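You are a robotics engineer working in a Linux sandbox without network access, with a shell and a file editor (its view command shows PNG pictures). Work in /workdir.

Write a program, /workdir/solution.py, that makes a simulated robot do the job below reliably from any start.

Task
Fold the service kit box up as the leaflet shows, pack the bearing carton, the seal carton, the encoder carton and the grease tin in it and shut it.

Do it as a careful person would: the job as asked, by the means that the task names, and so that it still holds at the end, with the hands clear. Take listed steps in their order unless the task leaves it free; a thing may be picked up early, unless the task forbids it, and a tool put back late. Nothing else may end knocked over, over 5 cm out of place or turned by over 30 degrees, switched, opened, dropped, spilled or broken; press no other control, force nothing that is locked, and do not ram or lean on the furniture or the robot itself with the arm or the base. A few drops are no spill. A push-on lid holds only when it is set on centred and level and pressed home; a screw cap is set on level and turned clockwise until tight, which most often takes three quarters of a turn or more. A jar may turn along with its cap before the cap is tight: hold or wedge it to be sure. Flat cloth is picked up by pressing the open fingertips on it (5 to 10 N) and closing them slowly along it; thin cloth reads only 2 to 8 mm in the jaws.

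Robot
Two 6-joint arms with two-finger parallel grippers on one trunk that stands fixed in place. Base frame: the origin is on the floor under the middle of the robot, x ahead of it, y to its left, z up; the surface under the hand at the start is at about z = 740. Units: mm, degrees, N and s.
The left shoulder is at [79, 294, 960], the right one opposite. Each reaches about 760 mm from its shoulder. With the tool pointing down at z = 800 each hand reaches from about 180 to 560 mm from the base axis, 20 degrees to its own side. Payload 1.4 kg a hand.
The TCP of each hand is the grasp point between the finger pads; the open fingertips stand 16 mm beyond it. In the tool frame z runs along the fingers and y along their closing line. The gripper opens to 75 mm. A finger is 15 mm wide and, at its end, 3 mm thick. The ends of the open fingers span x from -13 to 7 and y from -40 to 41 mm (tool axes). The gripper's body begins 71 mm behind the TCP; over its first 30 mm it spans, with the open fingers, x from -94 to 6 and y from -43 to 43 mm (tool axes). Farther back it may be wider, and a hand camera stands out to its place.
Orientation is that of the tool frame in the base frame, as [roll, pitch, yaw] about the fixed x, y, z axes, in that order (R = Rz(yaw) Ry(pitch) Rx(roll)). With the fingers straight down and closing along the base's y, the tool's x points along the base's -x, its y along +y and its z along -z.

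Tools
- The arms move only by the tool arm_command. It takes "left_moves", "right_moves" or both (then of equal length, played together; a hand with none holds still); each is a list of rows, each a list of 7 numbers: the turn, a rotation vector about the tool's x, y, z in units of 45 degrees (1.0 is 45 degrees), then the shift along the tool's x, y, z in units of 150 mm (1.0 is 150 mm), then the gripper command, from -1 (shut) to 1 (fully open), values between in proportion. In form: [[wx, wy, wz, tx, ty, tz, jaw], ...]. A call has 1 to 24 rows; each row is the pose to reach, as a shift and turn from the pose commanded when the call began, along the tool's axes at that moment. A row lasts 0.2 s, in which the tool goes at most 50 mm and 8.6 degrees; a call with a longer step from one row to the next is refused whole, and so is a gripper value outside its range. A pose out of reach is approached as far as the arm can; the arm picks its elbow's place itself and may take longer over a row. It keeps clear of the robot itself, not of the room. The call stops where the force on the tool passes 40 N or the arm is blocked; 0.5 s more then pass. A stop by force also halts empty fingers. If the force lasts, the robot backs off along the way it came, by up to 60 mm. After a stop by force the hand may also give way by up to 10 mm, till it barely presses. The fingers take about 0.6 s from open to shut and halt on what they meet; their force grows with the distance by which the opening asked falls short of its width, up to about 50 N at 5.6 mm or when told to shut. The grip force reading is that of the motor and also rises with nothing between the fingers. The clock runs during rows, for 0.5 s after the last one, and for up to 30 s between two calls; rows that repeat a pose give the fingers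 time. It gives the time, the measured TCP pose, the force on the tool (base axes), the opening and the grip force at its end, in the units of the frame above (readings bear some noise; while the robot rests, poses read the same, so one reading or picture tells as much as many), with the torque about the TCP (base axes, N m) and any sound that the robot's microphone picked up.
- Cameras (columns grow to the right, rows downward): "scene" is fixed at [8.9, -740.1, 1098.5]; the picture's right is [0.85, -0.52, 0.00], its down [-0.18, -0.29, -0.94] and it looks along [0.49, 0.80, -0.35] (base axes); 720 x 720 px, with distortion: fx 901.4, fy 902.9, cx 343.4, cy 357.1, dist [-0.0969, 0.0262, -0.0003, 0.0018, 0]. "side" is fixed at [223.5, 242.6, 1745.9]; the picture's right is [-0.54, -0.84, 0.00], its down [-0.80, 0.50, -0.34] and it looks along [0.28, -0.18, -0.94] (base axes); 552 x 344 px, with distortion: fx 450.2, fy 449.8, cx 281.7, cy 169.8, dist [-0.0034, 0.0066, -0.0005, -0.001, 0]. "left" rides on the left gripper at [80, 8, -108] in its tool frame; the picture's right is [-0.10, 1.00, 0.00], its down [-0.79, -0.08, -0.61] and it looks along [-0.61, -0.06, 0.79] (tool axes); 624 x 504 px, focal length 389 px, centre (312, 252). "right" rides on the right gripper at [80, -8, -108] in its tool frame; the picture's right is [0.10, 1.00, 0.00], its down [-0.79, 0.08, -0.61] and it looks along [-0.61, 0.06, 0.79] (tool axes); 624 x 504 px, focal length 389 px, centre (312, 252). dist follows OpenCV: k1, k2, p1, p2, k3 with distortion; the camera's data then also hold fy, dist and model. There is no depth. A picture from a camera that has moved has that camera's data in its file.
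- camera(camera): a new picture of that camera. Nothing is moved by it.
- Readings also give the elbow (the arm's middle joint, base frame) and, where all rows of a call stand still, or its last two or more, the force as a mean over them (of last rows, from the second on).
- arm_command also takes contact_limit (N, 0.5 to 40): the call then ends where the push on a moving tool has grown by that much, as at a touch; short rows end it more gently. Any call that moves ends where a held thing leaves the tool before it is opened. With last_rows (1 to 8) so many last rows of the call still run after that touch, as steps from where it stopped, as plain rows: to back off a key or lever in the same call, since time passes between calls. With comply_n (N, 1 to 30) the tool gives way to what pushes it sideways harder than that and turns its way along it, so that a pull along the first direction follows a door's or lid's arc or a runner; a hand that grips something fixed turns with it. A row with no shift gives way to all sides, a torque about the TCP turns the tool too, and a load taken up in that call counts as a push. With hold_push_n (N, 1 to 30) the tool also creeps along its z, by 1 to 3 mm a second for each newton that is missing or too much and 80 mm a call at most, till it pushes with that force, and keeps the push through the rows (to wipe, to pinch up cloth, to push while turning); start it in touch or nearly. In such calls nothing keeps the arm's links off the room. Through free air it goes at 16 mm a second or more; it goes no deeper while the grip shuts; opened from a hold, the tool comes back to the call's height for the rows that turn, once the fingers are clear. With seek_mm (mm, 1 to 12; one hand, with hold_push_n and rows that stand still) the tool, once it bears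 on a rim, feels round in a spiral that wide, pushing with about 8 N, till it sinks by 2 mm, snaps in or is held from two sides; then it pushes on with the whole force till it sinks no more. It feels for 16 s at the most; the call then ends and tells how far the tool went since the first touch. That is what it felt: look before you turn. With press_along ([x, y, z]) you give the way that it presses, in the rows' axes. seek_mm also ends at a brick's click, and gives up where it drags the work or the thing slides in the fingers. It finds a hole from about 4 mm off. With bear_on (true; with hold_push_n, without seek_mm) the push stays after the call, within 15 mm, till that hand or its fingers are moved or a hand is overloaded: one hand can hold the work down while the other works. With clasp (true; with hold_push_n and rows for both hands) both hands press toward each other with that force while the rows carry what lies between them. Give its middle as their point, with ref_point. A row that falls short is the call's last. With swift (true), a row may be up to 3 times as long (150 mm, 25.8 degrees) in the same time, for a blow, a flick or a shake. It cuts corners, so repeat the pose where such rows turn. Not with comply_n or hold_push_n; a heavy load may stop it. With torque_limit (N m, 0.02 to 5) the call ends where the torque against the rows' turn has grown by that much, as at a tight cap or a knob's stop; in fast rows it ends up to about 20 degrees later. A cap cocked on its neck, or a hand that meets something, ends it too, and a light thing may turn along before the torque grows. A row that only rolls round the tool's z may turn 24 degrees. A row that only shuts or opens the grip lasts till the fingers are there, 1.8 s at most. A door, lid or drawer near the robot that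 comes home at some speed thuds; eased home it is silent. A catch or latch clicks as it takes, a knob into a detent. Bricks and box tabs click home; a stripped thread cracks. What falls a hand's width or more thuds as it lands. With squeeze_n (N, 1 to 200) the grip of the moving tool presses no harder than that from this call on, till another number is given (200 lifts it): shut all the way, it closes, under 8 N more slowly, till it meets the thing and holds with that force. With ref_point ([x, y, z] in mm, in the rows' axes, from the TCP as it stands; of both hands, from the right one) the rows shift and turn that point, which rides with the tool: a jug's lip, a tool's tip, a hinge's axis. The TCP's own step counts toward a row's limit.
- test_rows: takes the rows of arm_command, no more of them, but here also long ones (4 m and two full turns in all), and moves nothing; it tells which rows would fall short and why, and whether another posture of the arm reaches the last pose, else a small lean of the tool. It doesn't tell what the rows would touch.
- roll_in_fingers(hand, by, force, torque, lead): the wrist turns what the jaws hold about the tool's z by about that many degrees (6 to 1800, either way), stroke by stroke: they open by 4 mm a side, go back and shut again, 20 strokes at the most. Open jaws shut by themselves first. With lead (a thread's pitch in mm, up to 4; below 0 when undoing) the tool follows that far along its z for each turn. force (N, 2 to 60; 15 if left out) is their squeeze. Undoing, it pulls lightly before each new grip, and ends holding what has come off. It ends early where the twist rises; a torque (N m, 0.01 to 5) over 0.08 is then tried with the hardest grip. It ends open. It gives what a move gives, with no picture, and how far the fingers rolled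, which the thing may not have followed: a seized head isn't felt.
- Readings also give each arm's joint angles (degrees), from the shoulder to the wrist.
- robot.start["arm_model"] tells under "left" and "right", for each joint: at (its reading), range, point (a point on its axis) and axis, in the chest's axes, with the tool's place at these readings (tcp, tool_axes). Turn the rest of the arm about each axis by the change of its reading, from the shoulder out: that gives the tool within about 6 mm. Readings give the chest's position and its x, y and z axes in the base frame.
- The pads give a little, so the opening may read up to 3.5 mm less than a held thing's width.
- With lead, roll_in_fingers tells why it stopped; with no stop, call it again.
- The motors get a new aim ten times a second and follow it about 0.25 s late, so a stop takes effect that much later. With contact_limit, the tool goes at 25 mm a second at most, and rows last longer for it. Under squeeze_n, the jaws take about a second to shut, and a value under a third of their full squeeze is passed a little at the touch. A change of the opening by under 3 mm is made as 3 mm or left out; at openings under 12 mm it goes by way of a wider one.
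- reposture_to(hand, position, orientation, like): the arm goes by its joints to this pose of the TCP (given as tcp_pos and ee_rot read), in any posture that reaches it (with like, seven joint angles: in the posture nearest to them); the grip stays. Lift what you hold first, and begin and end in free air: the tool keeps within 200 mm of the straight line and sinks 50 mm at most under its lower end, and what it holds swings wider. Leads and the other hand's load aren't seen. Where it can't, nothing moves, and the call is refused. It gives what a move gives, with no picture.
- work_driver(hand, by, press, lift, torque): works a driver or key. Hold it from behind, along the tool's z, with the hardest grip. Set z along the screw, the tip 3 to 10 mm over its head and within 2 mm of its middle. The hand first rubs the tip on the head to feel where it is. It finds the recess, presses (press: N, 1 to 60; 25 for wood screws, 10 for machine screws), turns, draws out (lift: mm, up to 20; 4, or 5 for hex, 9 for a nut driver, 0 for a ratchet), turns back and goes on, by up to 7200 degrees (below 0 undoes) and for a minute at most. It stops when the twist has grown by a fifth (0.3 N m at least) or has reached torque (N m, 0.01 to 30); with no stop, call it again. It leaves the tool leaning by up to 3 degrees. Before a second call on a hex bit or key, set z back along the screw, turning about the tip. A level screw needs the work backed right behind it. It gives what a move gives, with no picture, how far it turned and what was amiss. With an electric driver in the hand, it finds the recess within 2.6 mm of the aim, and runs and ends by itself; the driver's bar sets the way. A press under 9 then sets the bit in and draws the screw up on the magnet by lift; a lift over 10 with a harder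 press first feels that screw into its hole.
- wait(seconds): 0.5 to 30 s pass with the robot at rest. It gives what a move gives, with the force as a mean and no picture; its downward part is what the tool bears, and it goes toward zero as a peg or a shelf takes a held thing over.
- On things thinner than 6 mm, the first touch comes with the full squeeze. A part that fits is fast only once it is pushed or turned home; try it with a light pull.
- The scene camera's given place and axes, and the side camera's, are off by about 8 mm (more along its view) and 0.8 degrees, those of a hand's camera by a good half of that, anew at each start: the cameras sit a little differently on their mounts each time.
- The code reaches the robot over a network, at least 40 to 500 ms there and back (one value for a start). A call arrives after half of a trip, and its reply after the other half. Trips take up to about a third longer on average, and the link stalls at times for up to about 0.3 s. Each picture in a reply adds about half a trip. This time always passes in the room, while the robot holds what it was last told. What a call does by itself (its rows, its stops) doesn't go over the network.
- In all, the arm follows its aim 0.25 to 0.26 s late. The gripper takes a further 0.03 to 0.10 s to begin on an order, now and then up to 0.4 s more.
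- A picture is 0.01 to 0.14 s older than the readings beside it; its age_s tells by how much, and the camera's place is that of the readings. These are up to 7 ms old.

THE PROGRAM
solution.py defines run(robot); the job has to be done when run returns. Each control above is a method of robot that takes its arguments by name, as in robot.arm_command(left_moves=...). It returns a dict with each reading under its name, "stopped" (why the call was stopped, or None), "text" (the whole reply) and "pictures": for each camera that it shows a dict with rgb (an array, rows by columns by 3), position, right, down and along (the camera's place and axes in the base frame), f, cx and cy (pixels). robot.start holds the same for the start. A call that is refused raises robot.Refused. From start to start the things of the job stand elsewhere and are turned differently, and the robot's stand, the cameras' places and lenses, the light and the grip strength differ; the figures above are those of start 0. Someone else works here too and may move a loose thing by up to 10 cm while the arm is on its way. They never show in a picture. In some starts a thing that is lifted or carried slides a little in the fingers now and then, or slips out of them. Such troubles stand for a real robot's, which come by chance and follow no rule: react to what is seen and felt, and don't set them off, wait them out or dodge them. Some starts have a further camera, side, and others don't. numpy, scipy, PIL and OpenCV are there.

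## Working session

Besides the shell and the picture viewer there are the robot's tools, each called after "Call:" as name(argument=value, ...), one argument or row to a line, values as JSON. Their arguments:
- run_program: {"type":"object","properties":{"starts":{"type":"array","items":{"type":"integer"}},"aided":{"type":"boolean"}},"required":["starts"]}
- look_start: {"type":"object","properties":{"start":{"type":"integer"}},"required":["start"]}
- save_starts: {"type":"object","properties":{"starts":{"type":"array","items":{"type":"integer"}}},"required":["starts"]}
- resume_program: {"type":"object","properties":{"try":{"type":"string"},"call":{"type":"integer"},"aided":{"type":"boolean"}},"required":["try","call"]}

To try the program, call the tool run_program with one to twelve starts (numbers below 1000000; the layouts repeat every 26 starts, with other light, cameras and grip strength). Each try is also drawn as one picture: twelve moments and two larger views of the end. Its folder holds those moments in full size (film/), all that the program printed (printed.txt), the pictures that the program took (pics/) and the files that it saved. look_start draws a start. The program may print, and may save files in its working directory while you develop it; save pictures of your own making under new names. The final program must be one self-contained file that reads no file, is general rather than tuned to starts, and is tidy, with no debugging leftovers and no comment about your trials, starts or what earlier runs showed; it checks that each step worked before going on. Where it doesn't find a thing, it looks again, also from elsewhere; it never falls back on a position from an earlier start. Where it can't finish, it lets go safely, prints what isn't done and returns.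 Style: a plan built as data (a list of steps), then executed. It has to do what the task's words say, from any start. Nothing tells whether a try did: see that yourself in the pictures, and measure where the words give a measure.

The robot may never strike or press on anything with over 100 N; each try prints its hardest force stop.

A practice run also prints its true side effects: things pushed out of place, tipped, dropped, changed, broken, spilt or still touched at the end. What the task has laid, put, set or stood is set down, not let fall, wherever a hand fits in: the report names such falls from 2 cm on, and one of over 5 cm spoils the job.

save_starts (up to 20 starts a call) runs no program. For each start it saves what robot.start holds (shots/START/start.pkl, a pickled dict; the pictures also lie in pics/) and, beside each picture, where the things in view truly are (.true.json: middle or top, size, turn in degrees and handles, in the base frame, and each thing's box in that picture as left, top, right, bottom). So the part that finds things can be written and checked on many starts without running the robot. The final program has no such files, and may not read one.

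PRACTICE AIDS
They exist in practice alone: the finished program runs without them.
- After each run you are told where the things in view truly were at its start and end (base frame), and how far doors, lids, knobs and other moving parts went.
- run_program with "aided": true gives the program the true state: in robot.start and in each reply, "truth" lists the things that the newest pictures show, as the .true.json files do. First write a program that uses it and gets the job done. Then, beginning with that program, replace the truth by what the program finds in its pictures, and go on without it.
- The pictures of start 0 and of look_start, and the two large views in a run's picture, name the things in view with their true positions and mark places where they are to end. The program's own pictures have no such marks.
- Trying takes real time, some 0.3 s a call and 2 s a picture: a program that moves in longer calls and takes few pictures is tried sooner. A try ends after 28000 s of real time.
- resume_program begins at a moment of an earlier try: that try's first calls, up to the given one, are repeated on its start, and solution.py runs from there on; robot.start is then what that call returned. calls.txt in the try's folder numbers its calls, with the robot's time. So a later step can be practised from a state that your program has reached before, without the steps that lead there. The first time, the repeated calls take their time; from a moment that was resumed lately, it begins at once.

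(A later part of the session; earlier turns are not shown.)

```bash
cd /workdir; ls dev; cat dev/p7_job*.py | head -330
```

```text
br.sh
cal1.py
cal2.py
cal3.py
calls.py
coll.py
core0.py
dbg.py
dry.py
ed.py
exp0.py
fake.py
final.py
kin0.py
lg.py
mk.sh
mk0.sh
old_shape.py
p0_head.py
p1_math.py
p1b_shape.py
p2_robot.py
p3_box.py
p4_see.py
p5_belief.py
p5b_find.py
p6_plan.py
p7_job.py
p7a_slide.py
p7b_fold.py
p7c_hem.py
p7d_lid.py
p7e_pack.py
p7f_main.py
r.sh
replay.py
s.sh
sheet.py
snaps.py
t.sh
tr.sh
util.py
vis.py
x1.py
x2.py
x3.py


# ----------------------------------------------------------------- the job

LEVEL = vec(1, 1, 0)
ATTEMPTS = 12  # at one step
SETBACKS = 6  # attempts in a row that gain nothing
LOST = 0.25  # the misfit above which the box is searched for
# Where the left hand looks round from: its place, its camera's side, its lean and its roll. The right hand mirrors it.
SURVEY = (((390, 150, 990), 180, 20, 0), ((330, 280, 990), 235, 15, 0), ((330, 240, 900), 120, 5, -15), ((400, 130, 880), 190, 12, -25))


def carried(item, box, there, place="point"):
    """A goal or a block that has moved with the box."""
    turn = rot(EZ, there.yaw - box.yaw)
    return replace(item, axes=turn @ item.axes, **{place: there.at(0, 0) + turn @ (getattr(item, place) - box.at(0, 0))})


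class Job:
    """The robot, what it believes about the room, and the moves that all steps share."""

    def __init__(self, robot):
        self.body = Body(robot)
        self.arms = self.body.arms
        self.belief = Belief(self.body)
        self.fixed = [name for name in robot.start["pictures"] if name not in HANDS]
        self.things, self.held, self.bent, self.edge, self.bare = {}, {}, {}, 0.0, np.zeros((0, 3))
        self.unsure, self.whim, self.chance = False, 0.0, np.random.default_rng(0)

    @property
    def box(self):
        return self.belief.box

    def look(self, *cameras, folds=None, moved=2.0):
        """See where the box is, which may have moved a little, and how far the creases named in `folds` are folded.
        If the pictures speak against the result, the fixed cameras are asked too, and then the box is searched for."""
        belief, folds = self.belief, folds or {}
        views = [belief.view(name) for name in dict.fromkeys(cameras + ("scene",) * bool(folds))]
        before, box = (belief.x.copy(), belief.cov.copy()), self.box
        misfit = belief.follow(views, folds, moved)
        self.unsure |= bool(folds) and max(belief.misfit([view]) for view in views) > LOST
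        if misfit < LOST:
            self.take_along(box)
            return views
        views += [belief.view(name) for name in self.fixed if name not in [view.name for view in views]]
        for searching, span, turn in (([], 0, 0), ([v for v in views if v.name in self.fixed], 140, 40), (views, 400, 80)):
            belief.x, belief.cov = before[0].copy(), before[1].copy()
            if searching:
                belief.search(searching, [self.box], span, turn)
            if belief.follow(views, folds, 5) < LOST:
                self.take_along(box)
                return views
        belief.x, belief.cov = before
        belief.refresh(views)
        raise Trouble("the box does not look as it should")

    def take_along(self, before):
        """What lay in the box has gone with it."""
        for name in filter(self.packed, SIZES):
            self.things[name] = carried(self.things[name], before, self.box, "centre")

    def packed(self, name):
        """Whether a thing was last seen on the box's floor."""
        return name in SIZES and name in self.things and self.things[name].centre[2] - self.things[name].half[2] > TABLE + 1

    def look_round(self):
        """Pictures from such of the survey's places as are free."""
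        for (place, facing, lean, roll), (hand, s) in product(SURVEY, zip(HANDS, (1, -1))):
            goal = Goal(vec(*place) * (1, s, 1), tool_axes(s * facing, lean, s * roll), OPEN, np.zeros(3))
            if rank(self.body, [Way(hand, [goal])], self.blocks(), self.edge) and self.go(hand, self.arms[hand].joints_for(goal), OPEN):
                view = self.belief.view(hand)
                self.belief.fit(view, (40, 24, 16, 10, 6, 4, 3))
                self.belief.refresh([view])
                yield view

    def overlook(self, point, probes=()):
        """Take a hand to where its camera has a place in full view, and the box hides few of the probes. Returns the hands that got there."""
        ways = [Way(hand, [Goal(point, tool_axes(facing, lean), OPEN, vec(-25, 0, far))], abs(lean - 10) / 30 + (220 - far) / 80)
                for hand, facing, lean, far in product(HANDS, range(0, 360, 30), (-25, -10, 10, 30), (220, 160))]
        eyes = np.array([way.goals[0].tcp + way.goals[0].axes @ self.belief.mounts[way.hand][0] for way in ways])
        hidden = sum((self.box.first_hit(probe, eyes - probe) < 1 for probe in probes), np.zeros(len(ways)))
        for way in rank(self.body, [replace(w, cost=w.cost + h) for w, h in zip(ways, hidden)], self.blocks(), self.edge)[:3]:
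            if self.go(way.hand, self.arms[way.hand].joints_for(way.goals[0]), OPEN):
                return [way.hand]
        return []

    def review(self, creases):
        """See with all cameras where the box lies and what became of its creases."""
        middle = np.mean([self.box.on(name, *PANELS[name].outline.mean(0)) for name in named(creases) or ["floor"]], 0)
        views = self.look(*self.fixed, *self.overlook(middle), folds=creases, moved=8)
        self.belief.recheck(views, [name for name in PANELS if name not in (*named(creases), *self.belief.fast)])

    def survey(self):
        """Find the blank, learn from it how far the arms and cameras are off, and find what else is on the table."""
        belief, blanks = self.belief, [Box(vec(430, 0), yaw) for yaw in (0, 180)]
        views = [belief.view(name, picture) for name, picture in self.body.robot.start["pictures"].items()]
        belief.search(views, blanks, 260, 88)
        views += self.look_round()
        belief.refresh(views)
        if belief.misfit(views) > LOST and belief.search(views, blanks, 260, 88) > LOST:
            raise Trouble("the blank is not found")
        self.edge = table_edge(views)
        self.things["leaflet"], self.bare = find_leaflet(views, self.edge), bare_spots(views, self.edge)
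        for name in SIZES:
            self.spot(name, views)
        return views

    def spot(self, name, views, near=WORK_MIDDLE, span=640):
        """Note where pictures show a thing. False if they don't."""
        thing = find_thing(views, name, self.box, near, span, TABLE)
        if thing and self.box.holds(thing.centre):
            thing = find_thing(views, name, self.box, thing.centre, 12, TABLE + CARD)
        if thing:
            self.things[name] = thing
        return bool(thing)

    def find(self, name, closely=False):
        """Find a thing anew. In or near the box, which may hide it, a hand looks from above. The survey's places come last."""
        last, middle = self.things.get(name), self.box.at(0, 0, 10)
        glimpsed = self.spot(name, [self.belief.view(camera) for camera in (*self.fixed, *HANDS)])
        if glimpsed and not closely and np.linalg.norm(self.things[name].centre - middle) > 150:
            return
        for place in [self.things[name].centre for _ in range(glimpsed)] + [last.centre if last else middle, middle]:
            hands = self.overlook(place, place + corners((-20, 20), (-20, 20), [8]))
            if hands and self.spot(name, self.look(*hands), place, 150):
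                return
        if not glimpsed and not any(self.spot(name, [view]) for view in self.look_round()):
            raise Trouble("it is not found")

    def blocks(self, without=(), box=None):
        things = [replace(block, loose=not self.packed(name)) for name, block in self.things.items() if name not in without]
        return panel_blocks(box or self.box, without) + things

    def plan(self, ways, box, without=()):
        """The feasible ways, the best first. After several failures chance has a say, so that another one is tried."""
        ways = [replace(w, cost=w.cost + self.whim * self.chance.random()) for w in ways]
        ways = rank(self.body, ways, self.blocks(without, box), self.edge)
        if not ways:
            raise Trouble("it is out of reach")
        return ways

    def go(self, hand, end, jaw):
        """The jaws close before the way, or open after it."""
        arm, held = self.arms[hand], self.held.get(hand)
        narrow = min(jaw, arm.jaw)
        way = route(self.body, hand, end, arm.width if held else narrow, self.blocks([held]), -28 * bool(held))
        if way is None:
            return False
        stops = [(inverse(hand, *arm.commanded), narrow)] * int(narrow < arm.jaw) + [(q, narrow) for q in way]
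        if not self.body.play({hand: stops + [(end, jaw)] * int(narrow < jaw)}, carrying=bool(held)):
            raise Trouble(f"the {hand} arm was stopped on its way")
        arm.settle()
        return True

    def rest(self, hand):
        arm = self.arms[hand]
        if np.abs(inverse(hand, *arm.commanded) - REST[hand]).max() > 1:
            if not self.go(hand, REST[hand], arm.jaw if self.held.get(hand) else OPEN):
                raise Trouble(f"the {hand} arm has no clear way back")

    def travel(self, hand, goal):
        """Through free air to a goal."""
        end = self.arms[hand].joints_for(goal)
        if not self.go(hand, end, goal.jaw):
            self.rest(hand)
            if not self.go(hand, end, goal.jaw):
                raise Trouble(f"the {hand} arm has no clear way there")
        self.arms[hand].goal = goal

    def make_room(self, way):
        """Take the other arm back if it stands near where this one is to work."""
        idle = self.arms[other(way.hand)]
        if ball_gaps(way.balls, balls(idle.name, idle.q, idle.jaw)).min() < 70:
            self.rest(idle.name)

    def approach(self, way):
        """Go to where a way begins, and see whether the box still lies as it did."""
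        before = self.box
        self.travel(way.hand, way.goals[0])
        self.look(way.hand)
        if before.distance(self.box) > 25:
            raise Trouble("the box is not where it was")

    def move(self, hand, *goals, **options):
        self.follow({hand: goals}, **options)

    def follow(self, paths, **options):
        if not self.body.follow(paths, **options):
            raise Trouble(self.body.reply["stopped"] or "a pose was out of reach")

    def land(self, hand, touching, pressing):
        """Come down gently on something hard."""
        self.move(hand, touching.shifted(6 * EZ), step=15)
        self.move(hand, touching, touching.toward(pressing, 0.4), step=5)
        self.move(hand, pressing, step=12)

    def miss(self, hand, goal):
        return goal.point - self.arms[hand].at(goal.offset)

    def aim(self, hand, goal, within=1.2):
        """Go to a goal and take out what the joints' friction leaves. Returns that correction."""
        arm, told = self.arms[hand], goal
        self.move(hand, goal, step=20)
        for _ in range(2):
            miss = self.miss(hand, goal)
            if np.linalg.norm(miss) < within:
                break
            if np.linalg.norm(miss) > 35:
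                raise Trouble(f"the {hand} hand does not get to its place")
            told = told.shifted(0.8 * miss, axes=turned_by(0.6 * turn_of(goal.axes @ arm.pose()[1].T)) @ told.axes)
            self.move(hand, told)
        return told.point - goal.point

    def track(self, goals, shifts, gain=0.6, **options):
        """Go to one goal a hand. `shifts` gathers what the hands named in it fall short by."""
        self.follow({h: [g.shifted(shifts.get(h, 0))] for h, g in goals.items()}, **options)
        for h in shifts.keys() & goals.keys():
            shift = shifts[h] + gain * self.miss(h, goals[h])
            shifts[h] = shift * 25 / max(np.linalg.norm(shift), 25)

    def let_go(self):
        """Set down what is held, ease off, open and take both hands back."""
        for hand, arm in self.arms.items():
            arm.goal = Goal(arm.at(), arm.pose()[1], arm.jaw)
            if self.held.pop(hand, None) and arm.width > 20:
                self.body.move(hand, arm.goal.shifted((TABLE - arm.at()[2]) * EZ, force=-4 * EZ), step=10)
            eased, rise = replace(arm.goal, jaw=min(arm.width + 40, OPEN)), np.clip(TABLE + 150 - arm.at()[2], 0, 90)
            back = eased.shifted(-0.5 * rise * eased.axes[:, 2])
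            self.body.move(hand, eased, eased, back, back.shifted(0.6 * rise * EZ))
        for hand in HANDS + HANDS:
            with suppress(Trouble):
                self.go(hand, REST[hand], OPEN)


@dataclass
class Step:
    """A line of the plan. It offers ways for a working hand and for a helping one, does its work by the
    best of them, and is done when its panel stays folded by `least` degrees. It aims at `angle`."""
    name: str
    angle: float = 0.0
    least: float = 0.0
    tries = setbacks = 0
    optional = False  # whether the job may go on without it
    comfort = 4.5  # the cost of its ways above which a better place for the box is sought

    def __str__(self):
        return f"{type(self).__name__.lower()} {self.name}"

    def progress(self, job):
        return job.box.angles[self.name]

    def done(self, job):
        """Each try gains less than the one before, so it has to reach a little less."""
        return self.progress(job) > self.least - self.tries

    def spoilt(self, job):
        """Whether its work has come undone again while it can still be made good."""
        return self.progress(job) < self.least - self.tries - 2 and job.box.angles["back"] < 8 and self.name not in job.belief.fast

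    def hopeful(self):
        return self.tries < ATTEMPTS and self.setbacks < (3 if self.optional else SETBACKS)

    def outcome(self, box):
        return box.folded({self.name: max(self.angle, box.angles[self.name])})

    def touched(self):
        return family(self.name)

    def creases(self):
        """The creases that it bends, and the angles between which they may come to rest."""
        return {self.name: (-5, 110)}

    def prepare(self, job):
        pass

    def helpers(self, job, box):
        return []

    def mismatch(self, worker, helper):
        return 0.0

    def choose(self, job, box):
        workers, helpers = job.plan(self.workers(job, box), box, self.touched()), self.helpers(job, box)
        if not helpers:
            return workers[:1]
        return best_pair(workers[:30], self.rank_helpers(job, helpers, box), self.mismatch)

    def rank_helpers(self, job, ways, box):
        return job.plan(ways, box)

    def rough_effort(self, job, box, places):
        """A quick estimate of its cost with the box at each of the places."""
        workers, helpers = self.workers(job, box), self.helpers(job, box)
        costs = [strain_elsewhere(job.arms[h], workers, box, places, job.edge) for h in HANDS]
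        if helpers:
            costs = [c + strain_elsewhere(job.arms[other(h)], helpers, box, places, job.edge) for c, h in zip(costs, HANDS)]
        return np.minimum(*costs)


class Crease:
    """A place on a crease, and the hand's stance over it: jaws across the crease."""

    def __init__(self, box, name, along, camera=1, lean=0.0):
        panel = PANELS[name]
        r, t = box.frames()[panel.parent]
        self.name, self.stance, self.camera, self.lean = name, (along, camera, lean), camera, lean
        self.point = r @ (panel.pivot + along * np.abs(panel.axis)) + t
        self.axis, self.up = r @ panel.axis, r[:, 2]
        self.out = np.cross(self.up, self.axis)
        self.upright = np.column_stack([camera * self.axis, -camera * self.out, -self.up]) @ rot(EY, -lean)

    def on(self, box):
        return Crease(box, self.name, *self.stance)

    def ray(self, angle):
        return self.out * cosd(angle) + self.up * sind(angle)

    def axes(self, roll):
        """The hand's body rolls toward the inside of the fold."""
        return rot(self.axis, roll) @ self.upright

    def inner_tip(self, width):
        return tip_point(self.lean, self.camera * width / 2)

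    def outer_tip(self, width):
        return tip_point(self.lean, -self.camera * width / 2)


def stances(box, name, places, leans=(-25, -10, 0, 15, 30, 42)):
    for along, camera, lean in product(places, (1, -1), leans):
```

```bash
cd /workdir; cat dev/p7e_pack*.py
```

```text
# ------------------------------------------------------------------ packing

CELLS = {"bearing carton": (-40, -30), "seal carton": (40, -27), "encoder carton": (-39, 35), "grease tin": (42, 37)}
CARRY_LEANS = (-20, 0, 15, 30, 40, 48)
PAD = vec(-1, 0, 9)


class Rake(Step):
    """Draw a thing nearer that the jaws cannot get round: the shut fingers lie over its far edge."""
    comfort = 7.0

    def touched(self):
        return [self.name]

    def outcome(self, box):
        return box

    def rough_effort(self, job, box, places):
        return np.maximum(450 - np.linalg.norm(places[:, :2] - job.things[self.name].centre[:2], axis=1), 0) / 100

    def workers(self, job, box):
        thing, ways = job.things[self.name], []
        for hand, lean, spin, beyond in product(HANDS, range(40, 69, 3), (0, -45, 45, -75, 75), (4, 9, 14)):
            toward = heading(ARM_BASE[hand] - thing.centre)
            inward = rot(EZ, toward) @ EX
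            behind = Goal(thing.centre + 3 * EZ - (thing.half[0] + beyond) * inward, tool_axes(toward, lean) @ rot(EZ, spin), 0)
            drawn = behind.shifted(100 * inward, force=-2 * EZ)
            ways.append(Way(hand, [behind.shifted(30 * EZ), behind, drawn, drawn.slack().shifted(50 * EZ)], lean / 15 - beyond / 10))
        return ways

    def act(self, job, way):
        above, behind, drawn, lifted = way.goals
        job.travel(way.hand, above)
        shift = job.aim(way.hand, above)
        job.move(way.hand, behind.shifted(shift, force=drawn.force), drawn.shifted(shift), step=10)
        job.note("raked", job.arms[way.hand].at(), job.arms[way.hand].load)
        job.move(way.hand, lifted)
        job.rest(way.hand)


class Carry(Step):
    """Pick up a carton or the tin, and set it down. The working ways are those of setting it down."""

    @staticmethod
    def astride(foot, facing, lean, jaw):
        """The middle of the pads over a place, and the fingertips just clear of it."""
        axes = tool_axes(facing, lean)
        return Goal(foot + (3.5 + (axes @ (PAD - tip_point(lean)))[2]) * EZ, axes, jaw, PAD)

    @staticmethod
    def hover(down):
        """From here the hand's camera has the place in view."""
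        return down.shifted(85 * EZ - 70 * down.axes[:, 2] * LEVEL)

    def grasp(self, thing, turn, lean):
        return self.astride(thing.centre - thing.half[2] * EZ, heading(thing.axes[:, 0]) + turn, lean, OPEN)

    def pickers(self, job):
        """A hand would rather not reach across to the other one's side."""
        thing, ways, round_ = job.things[self.name], [], "tin" in self.name
        for turn, lean, hand in product(range(0, 360, 15), CARRY_LEANS, HANDS):
            width, askew = 2 * thing.half[int((turn + 45) % 180 < 90)], 0 if round_ else abs(wrap(4 * turn)) / 4
            if width < 55 and askew < 20:
                down, across = self.grasp(thing, turn, lean), max(-np.sign(ARM_BASE[hand][1]) * thing.centre[1] - 150, 0)
                cost = abs(lean - 5) / 60 + askew / 10 + across / 50
                ways.append(Way(hand, [self.hover(down), down.shifted(85 * EZ), down], cost, (turn, lean, width)))
        return ways

    def takers(self, job, without=()):
        """The hands that can pick it up."""
        return {way.hand for way in rank(job.body, self.pickers(job), job.blocks([self.name, *without]), job.edge) if way.cost < 5}

    def placer(self, box, hand, cost, *stance):
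        down = self.setting(box, *stance)
        return Way(hand, [down.shifted(85 * EZ), down, self.hover(down)], cost, stance)

    def choose(self, job, box):
        """Of the picking's cost only that part counts which another place for the box might save."""
        picks, places = job.plan(self.pickers(job), box, [self.name]), job.plan(self.workers(job, box), box, self.touched())
        tilt = lambda a, b: abs(a.detail[1] - b.detail[1])
        pairs = [(a, b) for a, b in product(picks, places) if a.hand == b.hand and tilt(a, b) <= 20]
        if not pairs:
            raise Trouble("it cannot be both taken and set down")
        pick, place = min(pairs, key=lambda pair: pair[0].cost + pair[1].cost + tilt(*pair) / 8)
        return replace(pick, cost=pick.cost - picks[0].cost), place

    def act(self, job, pick, place):
        hand, arm, (turn, lean, width), before = pick.hand, job.arms[pick.hand], pick.detail, job.things[self.name]
        job.travel(hand, pick.goals[0])
        if not job.spot(self.name, job.look(hand), before.centre, 60):
            raise Trouble("it is not where it was")
        thing = job.things[self.name]
        turned = wrap(2 * (heading(thing.axes[:, 0]) - heading(before.axes[:, 0]))) / 2
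        if thing.half[0] - thing.half[1] < 3:
            turned, width = wrap(4 * turned) / 4, 2 * thing.half[0]
        if np.linalg.norm(thing.centre - before.centre) > 25 or abs(turned) > 20:
            raise Trouble("it has moved")
        down = self.grasp(replace(thing, axes=before.axes), turn + turned, lean)
        job.move(hand, down.shifted(55 * EZ))
        down = down.shifted(job.aim(hand, down.shifted(24 * EZ)))
        job.move(hand, down, step=15)
        job.move(hand, replace(down, jaw=0), hold=3, squeeze_n=20)
        job.note("  gripped", arm.width, width, arm.at(down.offset).round(), arm.load.round(1))
        if abs(arm.width - width) > 9 and abs(arm.width - 2 * thing.half[2]) > 4:
            raise Trouble("the fingers did not close on it")
        job.held[hand], width = self.name, arm.width
        job.move(hand, down.shifted(85 * EZ, jaw=0), carrying=True)
        job.travel(hand, replace(place.goals[0], jaw=0))
        job.look(hand)
        down = self.setting(job.box, *place.detail).shifted(25 * sind(abs(lean - place.detail[1])) * EZ, jaw=0)
        job.move(hand, down.shifted(60 * EZ), carrying=True)
        down = down.shifted(job.aim(hand, down.shifted(26 * EZ)))
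        job.move(hand, down.shifted(10 * EZ), replace(down, force=-5 * EZ), step=15, carrying=True)
        job.note("  set", arm.width, (arm.at(down.offset) - self.setting(job.box, *place.detail).point).round(), arm.load.round(1))
        job.held[hand], job.things[self.name] = None, replace(thing, centre=down.point * LEVEL + thing.centre[2] * EZ)
        down = replace(down, jaw=width + 14)
        job.move(hand, down, hold=2)
        job.move(hand, down.shifted(85 * EZ), self.hover(down))
        if not (job.spot(self.name, job.look(hand), down.point, 90) and self.done(job)):
            job.find(self.name)
        job.note("  at", ((job.things[self.name].centre - job.box.at(0, 0)) @ job.box.axes).round())


@dataclass
class Park(Carry):
    """Put a thing aside on the table, clear of the outlines through which the box is to slide."""
    outlines: np.ndarray = None

    def done(self, job):
        return self.name not in in_the_way(job, self.outlines)

    def touched(self):
        return [self.name]

    def setting(self, box, facing, lean, spot):
        return self.astride(spot, facing, lean, 60)

    def workers(self, job, box):
        ways = []
        for hand in HANDS:
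            costs = parking(job, self.name, hand, self.outlines)
            for k, facing, lean in product(np.argsort(costs)[:8], range(0, 360, 90), CARRY_LEANS):
                ways.append(self.placer(box, hand, costs[k], facing, lean, job.bare[k]))
        return ways

    def run(self, job):
        job.find(self.name)
        pick, place = self.choose(job, job.box)
        job.note("== park", self.name, pick.hand, job.things[self.name].centre.round(), place.detail, "%.1f %.1f" % (pick.cost, place.cost))
        job.make_room(pick)
        job.make_room(place)
        self.act(job, pick, place)
        if not self.done(job):
            raise Trouble(f"the {self.name} is still in the way")


class Pack(Carry):
    """Put a thing down in its corner of the box."""

    def done(self, job):
        """It lies in the box, clear of where the wings and the flap will come."""
        if not job.packed(self.name):
            return False
        thing = job.things[self.name]
        points = corners((-1, 1), (-1, 1), [0]) * thing.half * (0.8 if "tin" in self.name else 1) @ thing.axes.T + thing.centre
        return bool((np.abs((points - job.box.at(0, 4)) @ job.box.axes)[:, :2] < (83, 72)).all())

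    def touched(self):
        return CELLS

    def creases(self):
        return {}

    def progress(self, job):
        return 0.0

    def spoilt(self, job):
        return not self.done(job)

    def outcome(self, box):
        return box

    def prepare(self, job):
        """A thing far out is drawn nearer if no hand can take it there, and after every other try that has failed."""
        job.find(self.name, closely=self.setbacks > 0)
        for _ in range(3):
            reach = min(np.linalg.norm((job.things[self.name].centre - base) * LEVEL) for base in ARM_BASE.values())
            if reach < (550 if self.setbacks % 2 else 620) or self.setbacks % 2 == 0 and self.takers(job, PANELS):
                break
            rake = Rake(self.name)
            rake.act(job, *arrange(job, [rake], rake.comfort))
            job.find(self.name)

    def setting(self, box, facing, lean):
        return self.astride(box.at(*CELLS[self.name]), box.yaw + facing, lean, 60)

    def workers(self, job, box):
        stances = product(HANDS, range(0, 360, 90), CARRY_LEANS)
        return [self.placer(box, hand, 0.5 * ("encoder" in self.name and facing % 180 > 0), facing, lean) for hand, facing, lean in stances]
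```

```bash
cd /workdir; cat dev/p7a_slide.py; cat dev/p7f_main.py; cat dev/p5b_find.py
```

```text
# --------------------------------------------------------- sliding the box

HANDLES = {"side+": (-35, 0, 35), "side-": (-35, 0, 35), "wing+": (225,), "wing-": (225,), "flap": (0,)}


def handles(box):
    """The panels that stand up so that the box can be taken by them."""
    return {n: places for n, places in HANDLES.items() if box.angles[n] > 55 and ("side" in n or box.angles["back"] < 5)}


def swept(box, there):
    """The box's outline at places along its way."""
    own = (box.outline() - box.at(0, 0)) @ box.axes
    return np.array([own @ b.axes.T + b.at(0, 0) for b in (box.toward(there, share) for share in np.linspace(0, 1, 9))])


def in_the_way(job, outlines):
    """The things that the outlines come too near to. One that is near already may stay if they draw away from it."""
    gaps = {name: thing.gaps(outlines).min(1) for name, thing in job.things.items() if not job.packed(name)}
    return [name for name, gap in gaps.items() if gap[1:].min() < np.clip(gap[0] - 1, 0.5, 15 if name in SIZES else 25)]


def slide(job, goal):
    """Put aside what lies in the way, take the box by a panel that stands up, and slide it to a place or a part of the way."""
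    outlines = swept(job.box, goal)
    for name in in_the_way(job, outlines):
        Park(name, outlines=outlines).run(job)
    box, walls = job.box, handles(job.box)
    grips = job.plan(hold_ways(box, walls), box, walls) if walls else []
    for share in (1, 0.6, 0.3):
        there = box.toward(goal, share)
        later = lambda w: [carried(g, box, b) for g in w.goals for b in (box.toward(there, 0.5), there)]
        ways = [replace(w, goals=w.goals + later(w), cost=w.cost + 2 * ("side" not in w.detail.name)) for w in grips]
        ways = rank(job.body, ways, [block for block in job.blocks() if block.loose], job.edge)
        if ways:
            break
    else:
        raise Trouble("the box cannot be slid")
    way, hand = ways[0], ways[0].hand
    job.note("slide", hand, way.detail.name, way.detail.stance, "%.1f" % way.cost)
    job.rest(other(hand))
    hold(job, way)
    end = wall_grip(way.detail, there, 0, UPRIGHT).shifted(-job.miss(hand, wall_grip(way.detail, job.box, 0, UPRIGHT)))
    job.move(hand, end, step=15, turn=3)
    release(job, hand, end.shifted(job.aim(hand, end, 2.5)))
    box = job.box
    job.belief.expect_place(there, 10)
    job.take_along(box)
    views = job.look(hand, *job.fixed)
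    for name in SIZES.keys() & job.things.keys():
        if not job.packed(name):
            job.spot(name, views, job.things[name].centre, 200)


def overhangs(box, edge):
    return min(box.centre[0] - 65, box.outline()[:, 0].mean() - 70) < edge


def parking(job, name, hand, outlines):
    """What it costs a hand to put a thing aside on each bare spot: the farther from the outlines the better, within an easy reach."""
    room = np.linalg.norm(outlines.reshape(-1, 1, 3)[::3] - job.bare, axis=-1).min(0)
    beside = np.min([thing.gaps(job.bare) for key, thing in job.things.items() if key != name], 0)
    reach = np.linalg.norm((job.bare - ARM_BASE[hand]) * LEVEL, axis=1)
    cost = np.maximum(220 - room, 0) / 80 + np.maximum(reach - 450, 0) / 50 + np.maximum(job.edge + 120 - job.bare[:, 0], 0) / 60
    return cost + PROHIBITIVE * (np.minimum(room, beside) < 65)


def crowding(job, box, there, takers):
    """How unwelcome a place for the box is. What lies in its way has to be put aside first, by one of the hands that can take it."""
    outlines = swept(box, there)
    if overhangs(there, job.edge) or outlines[-1, :, 0].min() < 175:
        return PROHIBITIVE
    aside = lambda name: [parking(job, name, hand, outlines).min(initial=PROHIBITIVE) for hand in takers.get(name, ())]
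    return sum(2 + min(aside(name), default=PROHIBITIVE) for name in in_the_way(job, outlines))


GOOD_ENOUGH = 4.5


def effort(job, step, box):
    """The chosen ways for a step, and their cost."""
    try:
        ways = step.choose(job, box)
    except Trouble:
        return 2 * PROHIBITIVE, None
    return sum(w.cost for w in ways), ways


def better_place(job, steps, present):
    """A place for the box that suits the next step, and if it can be those after it."""
    box = job.box
    if not handles(box):
        return None
    places = np.array(list(product(range(330, 560, 25), range(-160, 161, 40), np.arange(-45, 46, 15) + 180 * round(box.yaw / 180))), float)
    boxes = [replace(box, centre=p[:2], yaw=p[2]) for p in places]
    takers = {name: Carry(name).takers(job) for name in SIZES if name in job.things}
    extra = np.array([crowding(job, box, b, takers) + box.distance(b) / 250 for b in boxes])
    keep = np.nonzero(extra < PROHIBITIVE)[0]
    rough, later = steps[0].rough_effort(job, box, places[keep]), steps[0].outcome(box)
    keep, rough = keep[rough < PROHIBITIVE], rough[rough < PROHIBITIVE]
    if not len(keep):
        return None
    for step in steps[1:4]:
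        extra[keep] += 0.3 * np.minimum(step.rough_effort(job, later, places[keep]), 2 * GOOD_ENOUGH)
        later = step.outcome(later)
    best, lowest, tried = None, np.inf, []
    for k in keep[np.argsort(rough + extra[keep] + job.whim * job.chance.random(len(keep)))]:
        if len(tried) >= (8 if best else 40):
            break
        if all(boxes[k].distance(b) > 45 for b in tried):
            tried.append(boxes[k])
            cost = effort(job, steps[0], boxes[k])[0]
            if cost < min(0.75 * present, PROHIBITIVE) and cost + extra[k] < lowest:
                best, lowest = boxes[k], cost + extra[k]
    return best


def arrange(job, steps, comfort):
    """Ways for the first of the steps. The box is slid to a better place first if they are awkward."""
    cost, ways = effort(job, steps[0], job.box)
    cost += PROHIBITIVE * overhangs(job.box, job.edge - 25)
    for allowed in np.minimum(comfort + vec(0, 2, 4, 5), PROHIBITIVE):
        there = better_place(job, steps, cost) if cost > allowed else None
        if there is None:
            break
        job.note("awkward", steps[0], "%.1f" % cost, "to", there.centre, there.yaw)
        slide(job, there)
        cost, ways = effort(job, steps[0], job.box)
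    if ways is None:
        raise Trouble("it is out of reach")
    job.note("==", steps[0], [(w.hand, getattr(w.detail, "stance", None) or [getattr(d, "stance", d) for d in w.detail or ()], round(float(w.cost), 1)) for w in ways])
    for way in ways:
        if way.hand == ways[-1].hand:
            job.make_room(way)
    return ways


# ----------------------------------------------------------------- the plan

def make_plan(job):
    """The steps in the leaflet's order, but that the lid's wings and flap and the front wall's top are creased while
    they lie flat. If no side is in easy reach, a wing or the flap comes first: the blank is then slid by it."""
    near, far = "-+" if cosd(job.box.yaw) > 0 else "+-"
    sides = [[Pinch(name, 35, STARTED), Fold(name, 66, 55)] for name in ("side" + near, "side" + far)]
    rims = [[Pinch(name, 35, STARTED), Fold(name, *angles)]
            for name, angles in (("wing" + far, (87, 83, 172)), ("wing" + near, (87, 83, 172)), ("flap", (68, 60, 130)))]
    ease = {steps[0].name: sum(effort(job, step, job.box)[0] for step in steps) for steps in sides + rims}
    easiest = lambda steps: ease[steps[0].name]
    sides.sort(key=easiest)
    plan = list(min(rims, key=easiest)) if easiest(sides[0]) > 2 * GOOD_ENOUGH else []
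    plan += sides[0] + sides[1] + [Press(steps[0].name, 89, 85) for steps in sides]
    hem = Pinch("top", 20, 12)
    hem.optional = True
    plan.insert(2 * (effort(job, hem, job.box)[0] > hem.comfort), hem)
    plan += [Twist(f"{end} ear{mark}", 91, 83) for end in ("front", "back") for mark in (near, far)]
    plan += [Curl("top", 25, 21), Hoist("front", 28, 18), Roll("inner", 100, 90)]
    plan += sum(rims, []) + [Peel("back", 15, 11), Raise("back", 35, 27)]
    return plan + [Pack(name) for name in CELLS] + [Shut("lid", 90)]


def first_handle(job, plan):
    """The two steps that most easily stand up a panel by which the blank can be slid."""
    pairs = [[next(s for s in plan if isinstance(s, kind) and s.name == name) for kind in (Pinch, Fold)] for name in HANDLES]
    cost = lambda step: 0 if step.done(job) else effort(job, step, job.box)[0] + 3 * step.setbacks + 2 * ("side" not in step.name)
    return min(pairs, key=lambda pair: sum(map(cost, pair)))


def attempt(job, steps):
    """Try the first of the steps once."""
    step, before = steps[0], steps[0].progress(job)
    job.whim, job.bent = 0.8 * max(step.setbacks - 1, 0), {}
    for hand in HANDS:
        job.body.align(hand)
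    try:
        step.prepare(job)
        ways = arrange(job, steps, step.comfort + 3 * bool(step.tries) * (step.setbacks != 3))
        job.bent, job.unsure = step.creases(), False
        step.act(job, *ways)
        if job.unsure:
            job.note("UNSURE")
            job.review(job.bent)
    finally:
        step.tries += 1
        step.setbacks = step.setbacks + 1 if step.progress(job) < before + 3 else 0


def carry_out(job, plan):
    """Do the steps in their order, and go back to those whose work has come undone. Returns the steps that are left."""
    todo, troubles = list(plan), 0
    while todo and troubles < ATTEMPTS:
        try:
            if troubles:
                job.review(job.bent)
                todo = [step for step in plan if step in todo or step.hopeful() and step.spoilt(job)]
                todo = todo if handles(job.box) else first_handle(job, plan) + todo
            step = todo[0]
            if step.done(job) or step.optional and not step.hopeful():
                step.optional, todo, troubles = True, todo[1:], 0
                job.ck()
            elif step.hopeful():
                attempt(job, todo)
                troubles = 0
            else:
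                break
        except FAULTS as trouble:
            print(f"{todo[0]}: {trouble}")
            job.note("TROUBLE", todo[0], repr(trouble))
            job.let_go()
            troubles += 1
    return [step for step in plan if step in todo or isinstance(step, Pack) and not step.done(job)]


def run(robot):
    job = Job(robot)
    try:
        job.survey()
        left = carry_out(job, make_plan(job))
    except FAULTS as trouble:
        left = [f"any step ({trouble})"]
    job.let_go()
    print("Not done: " + ", ".join(map(str, left)) if left else "The box is folded, packed and shut.")


# ------------------------------------------------- the rest of the table top

SIZES = {"encoder carton": vec(62, 46, 19), "grease tin": vec(46, 46, 18), "seal carton": vec(50, 46, 16), "bearing carton": vec(44, 44, 17)}
LEAFLET_WIDTH, LEAFLET_LENGTH, LEAFLET_LEAN = 420.0, 297.0, 30.0


def table_edge(views):
    """The x at which the table begins."""
    xs, ys = np.arange(120.0, 480, 2), np.arange(-480.0, 481, 8)
    table, grey = (sum(view.from_above(view.kinds[kind], xs, ys).sum(1) for view in views) for kind in ("table", "grey"))
    return xs[np.cumsum(table / (table + grey + 1) - 0.35).argmin()]


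def bare_spots(views, edge):
    """Places on either side of the blank round which nothing but the table is seen."""
    xs, ys = np.arange(edge, 680, 5), np.arange(-680.0, 681, 5)
    table = np.max([view.from_above(view.kinds["table"], xs, ys) for view in views], 0)
    share = cv2.blur(table, (21, 21), borderType=cv2.BORDER_CONSTANT)
    spots = product(range(14, len(xs), 8), range(0, len(ys), 8))
    return np.reshape([(xs[i], ys[j], TABLE) for i, j in spots if share[i, j] > 0.97 and abs(ys[j]) > 200], (-1, 3))


def find_leaflet(views, edge):
    """The leaflet's foot is where white begins beyond the table's colour."""
    across = (-LEAFLET_WIDTH / 2, LEAFLET_WIDTH / 2)
    solids = [(1, corners([0], across, (0, 60)) @ rot(EY, LEAFLET_LEAN).T), (-1, corners((-30, 0), across, [0]))]
    sights = [(view, (view.kinds["grey"] & view.bright) * 1.0 - view.kinds["table"]) for view in views]
    centre, yaw, _ = locate(sights, solids, vec(edge + 330, 0), np.arange(-36.0, 37, 3), 260, 5)
    axes = rot(EZ, yaw) @ rot(EY, LEAFLET_LEAN)
    return Block(vec(*centre, TABLE) + axes @ vec(60, 0, LEAFLET_LENGTH / 2), axes, vec(64, LEAFLET_WIDTH / 2 + 6, LEAFLET_LENGTH / 2))


def thing_evidence(view, name, box):
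    """A thing's colour, with the label and the glare that lie within it. Beside
    the box the table speaks against it, and on the box such card as is too low to hide it."""
    coloured = cv2.morphologyEx(view.kinds[name].astype(np.uint8), cv2.MORPH_OPEN, np.ones((2, 2)))
    for contour in cv2.findContours(coloured, cv2.RETR_EXTERNAL, cv2.CHAIN_APPROX_SIMPLE)[0]:
        cv2.fillConvexPoly(coloured, cv2.convexHull(contour), 1)
    eye, rays = view.camera.position, view.camera.rays(np.dstack(np.meshgrid(*(np.arange(1.5, size, 4) for size in view.size))))
    heights = (eye[2] + np.minimum(box.first_hit(eye, rays), 1e6) * rays[..., 2] - TABLE).astype(np.float32)
    heights = np.abs(cv2.resize(heights, coloured.shape[::-1], interpolation=cv2.INTER_NEAREST))
    against = view.kinds["table"] & ~view.bright & (heights > 300) | view.kinds["card"] & (heights < 12) & (coloured == 0)
    return np.where(against, -1.0, coloured)


def find_thing(views, name, box, near, span, level):
    """A carton or the tin that lies on a level, by its colour and shape. None if it is not seen."""
    half, round_ = SIZES[name] / 2, "tin" in name
    rim = [(cosd(a), sind(a), z) for a in range(0, 360, 15) for z in (1.5, 2)]
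    solid = (rim if round_ else corners((-1, 1), (-1, 1), (0, 2))) * half + (level - TABLE) * EZ
    around = lambda yaw, turn, step: yaw + np.arange(-turn, turn + 1.0, step) if not round_ else [0.0]
    sights = [(view, view.kinds[name]) for view in views]
    centre, _, _ = locate(sights, [(-0.3, solid * (2, 2, 1)), (1, solid)], near[:2], around(0, 90, 30), span, 4)
    best, found = 0.0, None
    for view in views:
        evidence = thing_evidence(view, name, box)
        if view.from_above(evidence > 0, *(c + np.arange(-50.0, 51, 4) for c in centre)).sum() > 25:
            place, yaw, _ = locate([(view, evidence)], [(1, solid)], centre, around(0, 90, 6), 36, 2)
            place, yaw, share = locate([(view, evidence)], [(1, solid)], place, around(yaw, 6, 1.5), 5, 0.7)
            sharpness = view.camera.focal[0] / np.linalg.norm(view.camera.position - vec(*place, TABLE))
            if share > 0.25 and share ** 2 * sharpness > best:
                best, found = share ** 2 * sharpness, Block(vec(*place, level + half[2]), rot(EZ, yaw), half)
    return found
```

```bash
cd /workdir; tail -60 runs/126_start119/trace.txt | cut -c1-220; cat runs/126_start119/printed.txt | tail -20; ls runs/126_start119
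```

```text
94    touch out (38,-4) in (-19,-1) ph-3 w57 S4 [-3, 2, 11] 33mm 4° | [0, -1, 0] lf=27 iw=16 @498,37,-1
96    roll out (36,-3) in (-16,-3) ph0 w52 S11 [4, 4, 20] 61mm 6° | [0, 0, 0] lf=33 iw=16 @498,36,-1
97    roll out (14,13) in (-9,-3) ph36 w28 S0 [0, 6, 19] 86mm 14° | [0, 1, 0] lf=91 iw=16 @498,35,-1
100 look l fl [[0, 0, 0]] [(67, 0), (255, 4)] box 495,31,-1 d(-3,-4,0.0) to=-1(+12) in=16(-16) fl=49  t=162/238/1.7
100 CHECKPOINT 100
102 == fold flap [('left', (-30, -1, 15), 0.4)]
104 look l  [[-1, 2, 0]] [(74, 0)] box 495,30,-1 d(-3,-5,-0.2) to=-1(+12) in=16(-16) fl=49  t=167/243/0.6
111    stand out (42,-1) in (-33,-2) ph1 w75 S0 [-5, 0, 9] 28mm 4° | [0, 0, 0] lf=49 iw=16 @498,35,-1
112    at w62.3 out (31,-4) in (-34,-4) ph-0 w65 S0 [-1, 2, 18] 61mm 9° | [0, 0, 0] lf=49 iw=16 @498,36,-1
113    at w56.5 out (22,8) in (-35,-3) ph12 w58 S0 [-2, 4, 18] 62mm 9° | [-1, 0, 0] lf=69 iw=16 @498,36,-1
114    at w48.7 out (11,17) in (-35,-3) ph24 w50 S0 [-4, 4, 18] 66mm 10° | [0, 0, -1] lf=89 iw=16 @498,36,-1
115    at w39.1 out (-4,19) in (-35,-3) ph36 w38 S0 [-4, 6, 20] 72mm 12° | [0, 1, -1] lf=111 iw=16 @498,36,-1
116    at w31.5 out (-9,16) in (-35,-2) ph36 w32 S0 [-4, 9, 14] 67mm 11° | [0, 1, 0] lf=118 iw=16 @498,36,-1
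117    at w25.4 out (-17,11) in (-36,-2) ph36 w23 S0 [2, 4, 12] 66mm 12° | [0, 0, -1] lf=131 iw=16 @498,34,-1
118    at w25.4 out (-15,13) in (-36,-2) ph36 w26 S0 [0, 6, 13] 67mm 12° | [-1, 0, 0] lf=127 iw=16 @498,34,-1
121 look l fl [[0, 0, 0]] [(77, 0), (249, 3)] box 495,30,-1 d(-3,-4,-0.0) to=-1(+12) in=16(-16) fl=69  t=188/268/2.2
121 CHECKPOINT 121
123 awkward pinch side- 20.0 to [455. 120.] 45.0
127 == park encoder carton left [390. 345. 750.] (270, 0, array([414., 560., 740.])) 0.0 1.6
129 look l  [[1, 0, 0]] [(39, 1)] box 495,30,-1 d(-3,-4,0.2) to=-1(+12) in=16(-16) fl=69  t=210/332/0.4
129 TROUBLE pinch side- Trouble('it has moved')
139 look ssl  [[0, 1, 0]] [(252, 3), (431, 0), (165, 0)] box 494,28,-1 d(-4,-6,0.1) to=-1(+12) in=16(-16) fl=69  t=224/350/1.5
139 CHECKPOINT 139
139 CHECKPOINT 139
141 awkward pinch side- 20.0 to [455. 120.] 45.0
145 == park encoder carton left [387. 351. 750.] (270, 0, array([414., 560., 740.])) 0.0 1.6
147 look l  [[0, -1, 0]] [(39, 1)] box 494,29,-1 d(-4,-5,0.1) to=-1(+12) in=16(-16) fl=69  t=247/424/0.5
147 TROUBLE pinch side- Trouble('it has moved')
157 look ssl  [[0, 1, 0]] [(245, 3), (431, 0), (162, 0)] box 494,27,-1 d(-4,-7,0.1) to=-1(+13) in=16(-16) fl=69  t=260/441/1.9
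157 CHECKPOINT 157
157 CHECKPOINT 157
159 awkward pinch side- 20.0 to [455. 120.] 45.0
163 == park encoder carton left [387. 349. 750.] (270, 0, array([454., 560., 740.])) 0.0 1.9
165 look l  [[0, -1, 0]] [(40, 1)] box 493,28,-1 d(-5,-6,0.1) to=-1(+13) in=16(-16) fl=69  t=285/507/0.6
165 TROUBLE pinch side- Trouble('it has moved')
175 look ssl  [[-1, 0, 0]] [(246, 3), (431, 0), (164, 0)] box 493,27,-1 d(-5,-7,0.1) to=-1(+13) in=16(-16) fl=69  t=298/525/1.6
175 CHECKPOINT 175
175 CHECKPOINT 175
177 awkward pinch side- 20.0 to [455. 120.] 45.0
181 == park encoder carton left [387. 348. 750.] (270, 0, array([414., 560., 740.])) 0.0 2.1
183 look l  [[0, 0, 0]] [(41, 1)] box 493,27,-1 d(-5,-7,0.1) to=-1(+13) in=16(-16) fl=69  t=322/603/0.4
183 TROUBLE pinch side- Trouble('it has moved')
193 look ssl  [[0, 1, 0]] [(248, 4), (426, 0), (164, 0)] box 493,26,-1 d(-5,-8,0.1) to=-1(+13) in=16(-16) fl=69  t=334/619/1.6
193 CHECKPOINT 193
193 CHECKPOINT 193
195 awkward pinch side- 20.0 to [455. 160.] 45.0
199 == park encoder carton left [386. 349. 750.] (270, 40, array([454., 560., 740.])) 0.6 1.9
201 look l  [[2, 1, 0]] [(204, 1)] box 493,26,-1 d(-5,-8,0.3) to=-1(+13) in=16(-16) fl=69  t=357/675/0.5
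201 TROUBLE pinch side- Trouble('it has moved')
211 look ssl  [[-1, -1, 0]] [(247, 4), (426, 0), (164, 0)] box 493,25,-1 d(-5,-9,0.1) to=-1(+13) in=16(-16) fl=69  t=369/688/1.3
211 CHECKPOINT 211
211 CHECKPOINT 211
213 awkward pinch side- 20.0 to [455.  80.] 45.0
217 == park encoder carton left [386. 348. 750.] (270, 30, array([414., 560., 740.])) 0.5 1.3
219 look l  [[2, 0, 0]] [(195, 0)] box 492,26,-1 d(-6,-8,0.3) to=-1(+14) in=16(-16) fl=69  t=389/739/0.6
219 TROUBLE pinch side- Trouble('it has moved')
229 look ssl  [[-1, 0, 0]] [(247, 4), (435, 0), (163, 0)] box 492,25,-1 d(-6,-9,0.1) to=-1(+14) in=16(-16) fl=69  t=401/761/2.1
229 CHECKPOINT 229
229 CHECKPOINT 229
229 LEFT ['pinch flap', 'fold flap', 'pinch side-', 'fold side-', 'pinch side+', 'fold side+', 'press side-', 'press side+', 'twist front ear-', 'twist front ear+', 'twist back ear-', 'twist back ear+', 'curl top', 'hois
pinch side-: it has moved
pinch side-: it has moved
pinch side-: it has moved
pinch side-: it has moved
pinch side-: it has moved
pinch side-: it has moved
calls.txt
ck_100.pkl
ck_121.pkl
ck_139.pkl
ck_157.pkl
ck_16.pkl
ck_175.pkl
ck_193.pkl
ck_211.pkl
ck_229.pkl
ck_50.pkl
film
film.png
log.pkl
look_103.pkl
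look_119.pkl
look_128.pkl
look_136.pkl
look_146.pkl
look_154.pkl
look_164.pkl
look_172.pkl
look_182.pkl
look_190.pkl
look_20.pkl
look_200.pkl
look_208.pkl
look_218.pkl
look_226.pkl
look_32.pkl
look_37.pkl
look_48.pkl
look_53.pkl
look_64.pkl
look_69.pkl
look_81.pkl
look_86.pkl
look_98.pkl
pics
printed.txt
solution.py
trace.txt
```

```bash
cd /workdir; cat tmp/d6.py | head -40; cat tmp/t19.py; ls runs/126_start119/pics | tail -50 | head -60; sed -n 120,132p runs/126_start119/calls.txt | cut -c1-160
```

```text
__name__='x'
exec(open('/workdir/tmp/d2.py').read())
def at_look(run,n):
    R=Replay(run); j=R.job(); j.note=print; set_state(j,pickle.load(open(f'{R.dir}/look_{n}.pkl','rb'))[0]); return j
if sys.argv[1]=='a':
  for run,n,name in (('124_start99',1026,'encoder carton'),('124_start78',972,'grease tin')):
    j=at_look(run,n); print({k:(v.centre.round().tolist(),v.half.round().tolist(),round(heading(v.axes[:,0]))) for k,v in j.things.items()})
    p=Pack(name)
    for bl in (j.blocks([name]),[j.things['leaflet']],[]):
        print([(w.hand,w.detail[:2],round(w.cost,1)) for w in rank(j.body,p.pickers(j),bl,j.edge)[:5]])
    print('place',[(w.hand,w.detail[:2],round(w.cost,1)) for w in rank(j.body,p.workers(j,j.box),j.blocks(p.touched()),j.edge)])
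    b=better_place(j,[p],20); print(b and (b.centre,b.yaw,effort(j,p,b)[0]))
__name__='x'
exec(open('/workdir/dev/replay.py').read())
ims=[]
for a in sys.argv[1:]:
    run,n=a.split('@'); n=int(n); R=Replay(run); j=R.job(); d,cams,kw,T,n1=pickle.load(open(f'{R.dir}/look_{n}.pkl','rb')); set_state(j,d)
    for k in range(n+1,n1+1):
        if k not in R.files: continue
        c,p=R.pic(k); v=j.belief.view(c,p); print(a,c,agreement(v,j.box)); im=overlay(v,j.box)
        _,_,px,nm=outline(v,j.box); i,o=(v.sample(v.evidence('card'),px+d*nm) for d in(-3.5,3.5))
        for q,ok,bad in zip(px,i-o>1.5,i*o>.5): cv2.circle(im,tuple(q.astype(int)),3,(0,255,0) if ok else (255,0,0) if bad else (255,255,0),-1)
        ims.append(crop(v,j.box,im))
ims+=[0*ims[0]]*(len(ims)%2)
cv2.imwrite('/workdir/tmp/o.png',np.vstack([np.hstack(ims[k:k+2]) for k in range(0,len(ims),2)])[...,::-1])
200_left.json
200_left.png
203_scene.json
203_scene.png
204_side.json
204_side.png
205_left.json
205_left.png
206_right.json
206_right.png
208_left.json
208_left.png
217_scene.json
217_scene.png
218_side.json
218_side.png
219_left.json
219_left.png
222_scene.json
222_scene.png
223_side.json
223_side.png
224_left.json
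224_left.png
225_right.json
225_right.png
227_left.json
227_left.png
235_scene.json
235_scene.png
236_side.json
236_side.png
237_left.json
237_left.png
240_scene.json
240_scene.png
241_side.json
241_side.png
242_left.json
242_left.png
243_right.json
243_right.png
245_left.json
245_left.png
253_scene.json
253_scene.png
254_side.json
254_side.png
255_left.json
255_left.png
120 187.9 s camera
121 188.3 s camera
122 191.3 s reposture_to
123 192.2 s reposture_to
124 204.3 s camera
125 204.8 s camera
126 205.2 s camera
127 205.7 s camera
128 210.2 s arm_command
129 210.4 s camera
130 213.1 s arm_command
131 215.0 s arm_command
132 218.4 s arm_command
```

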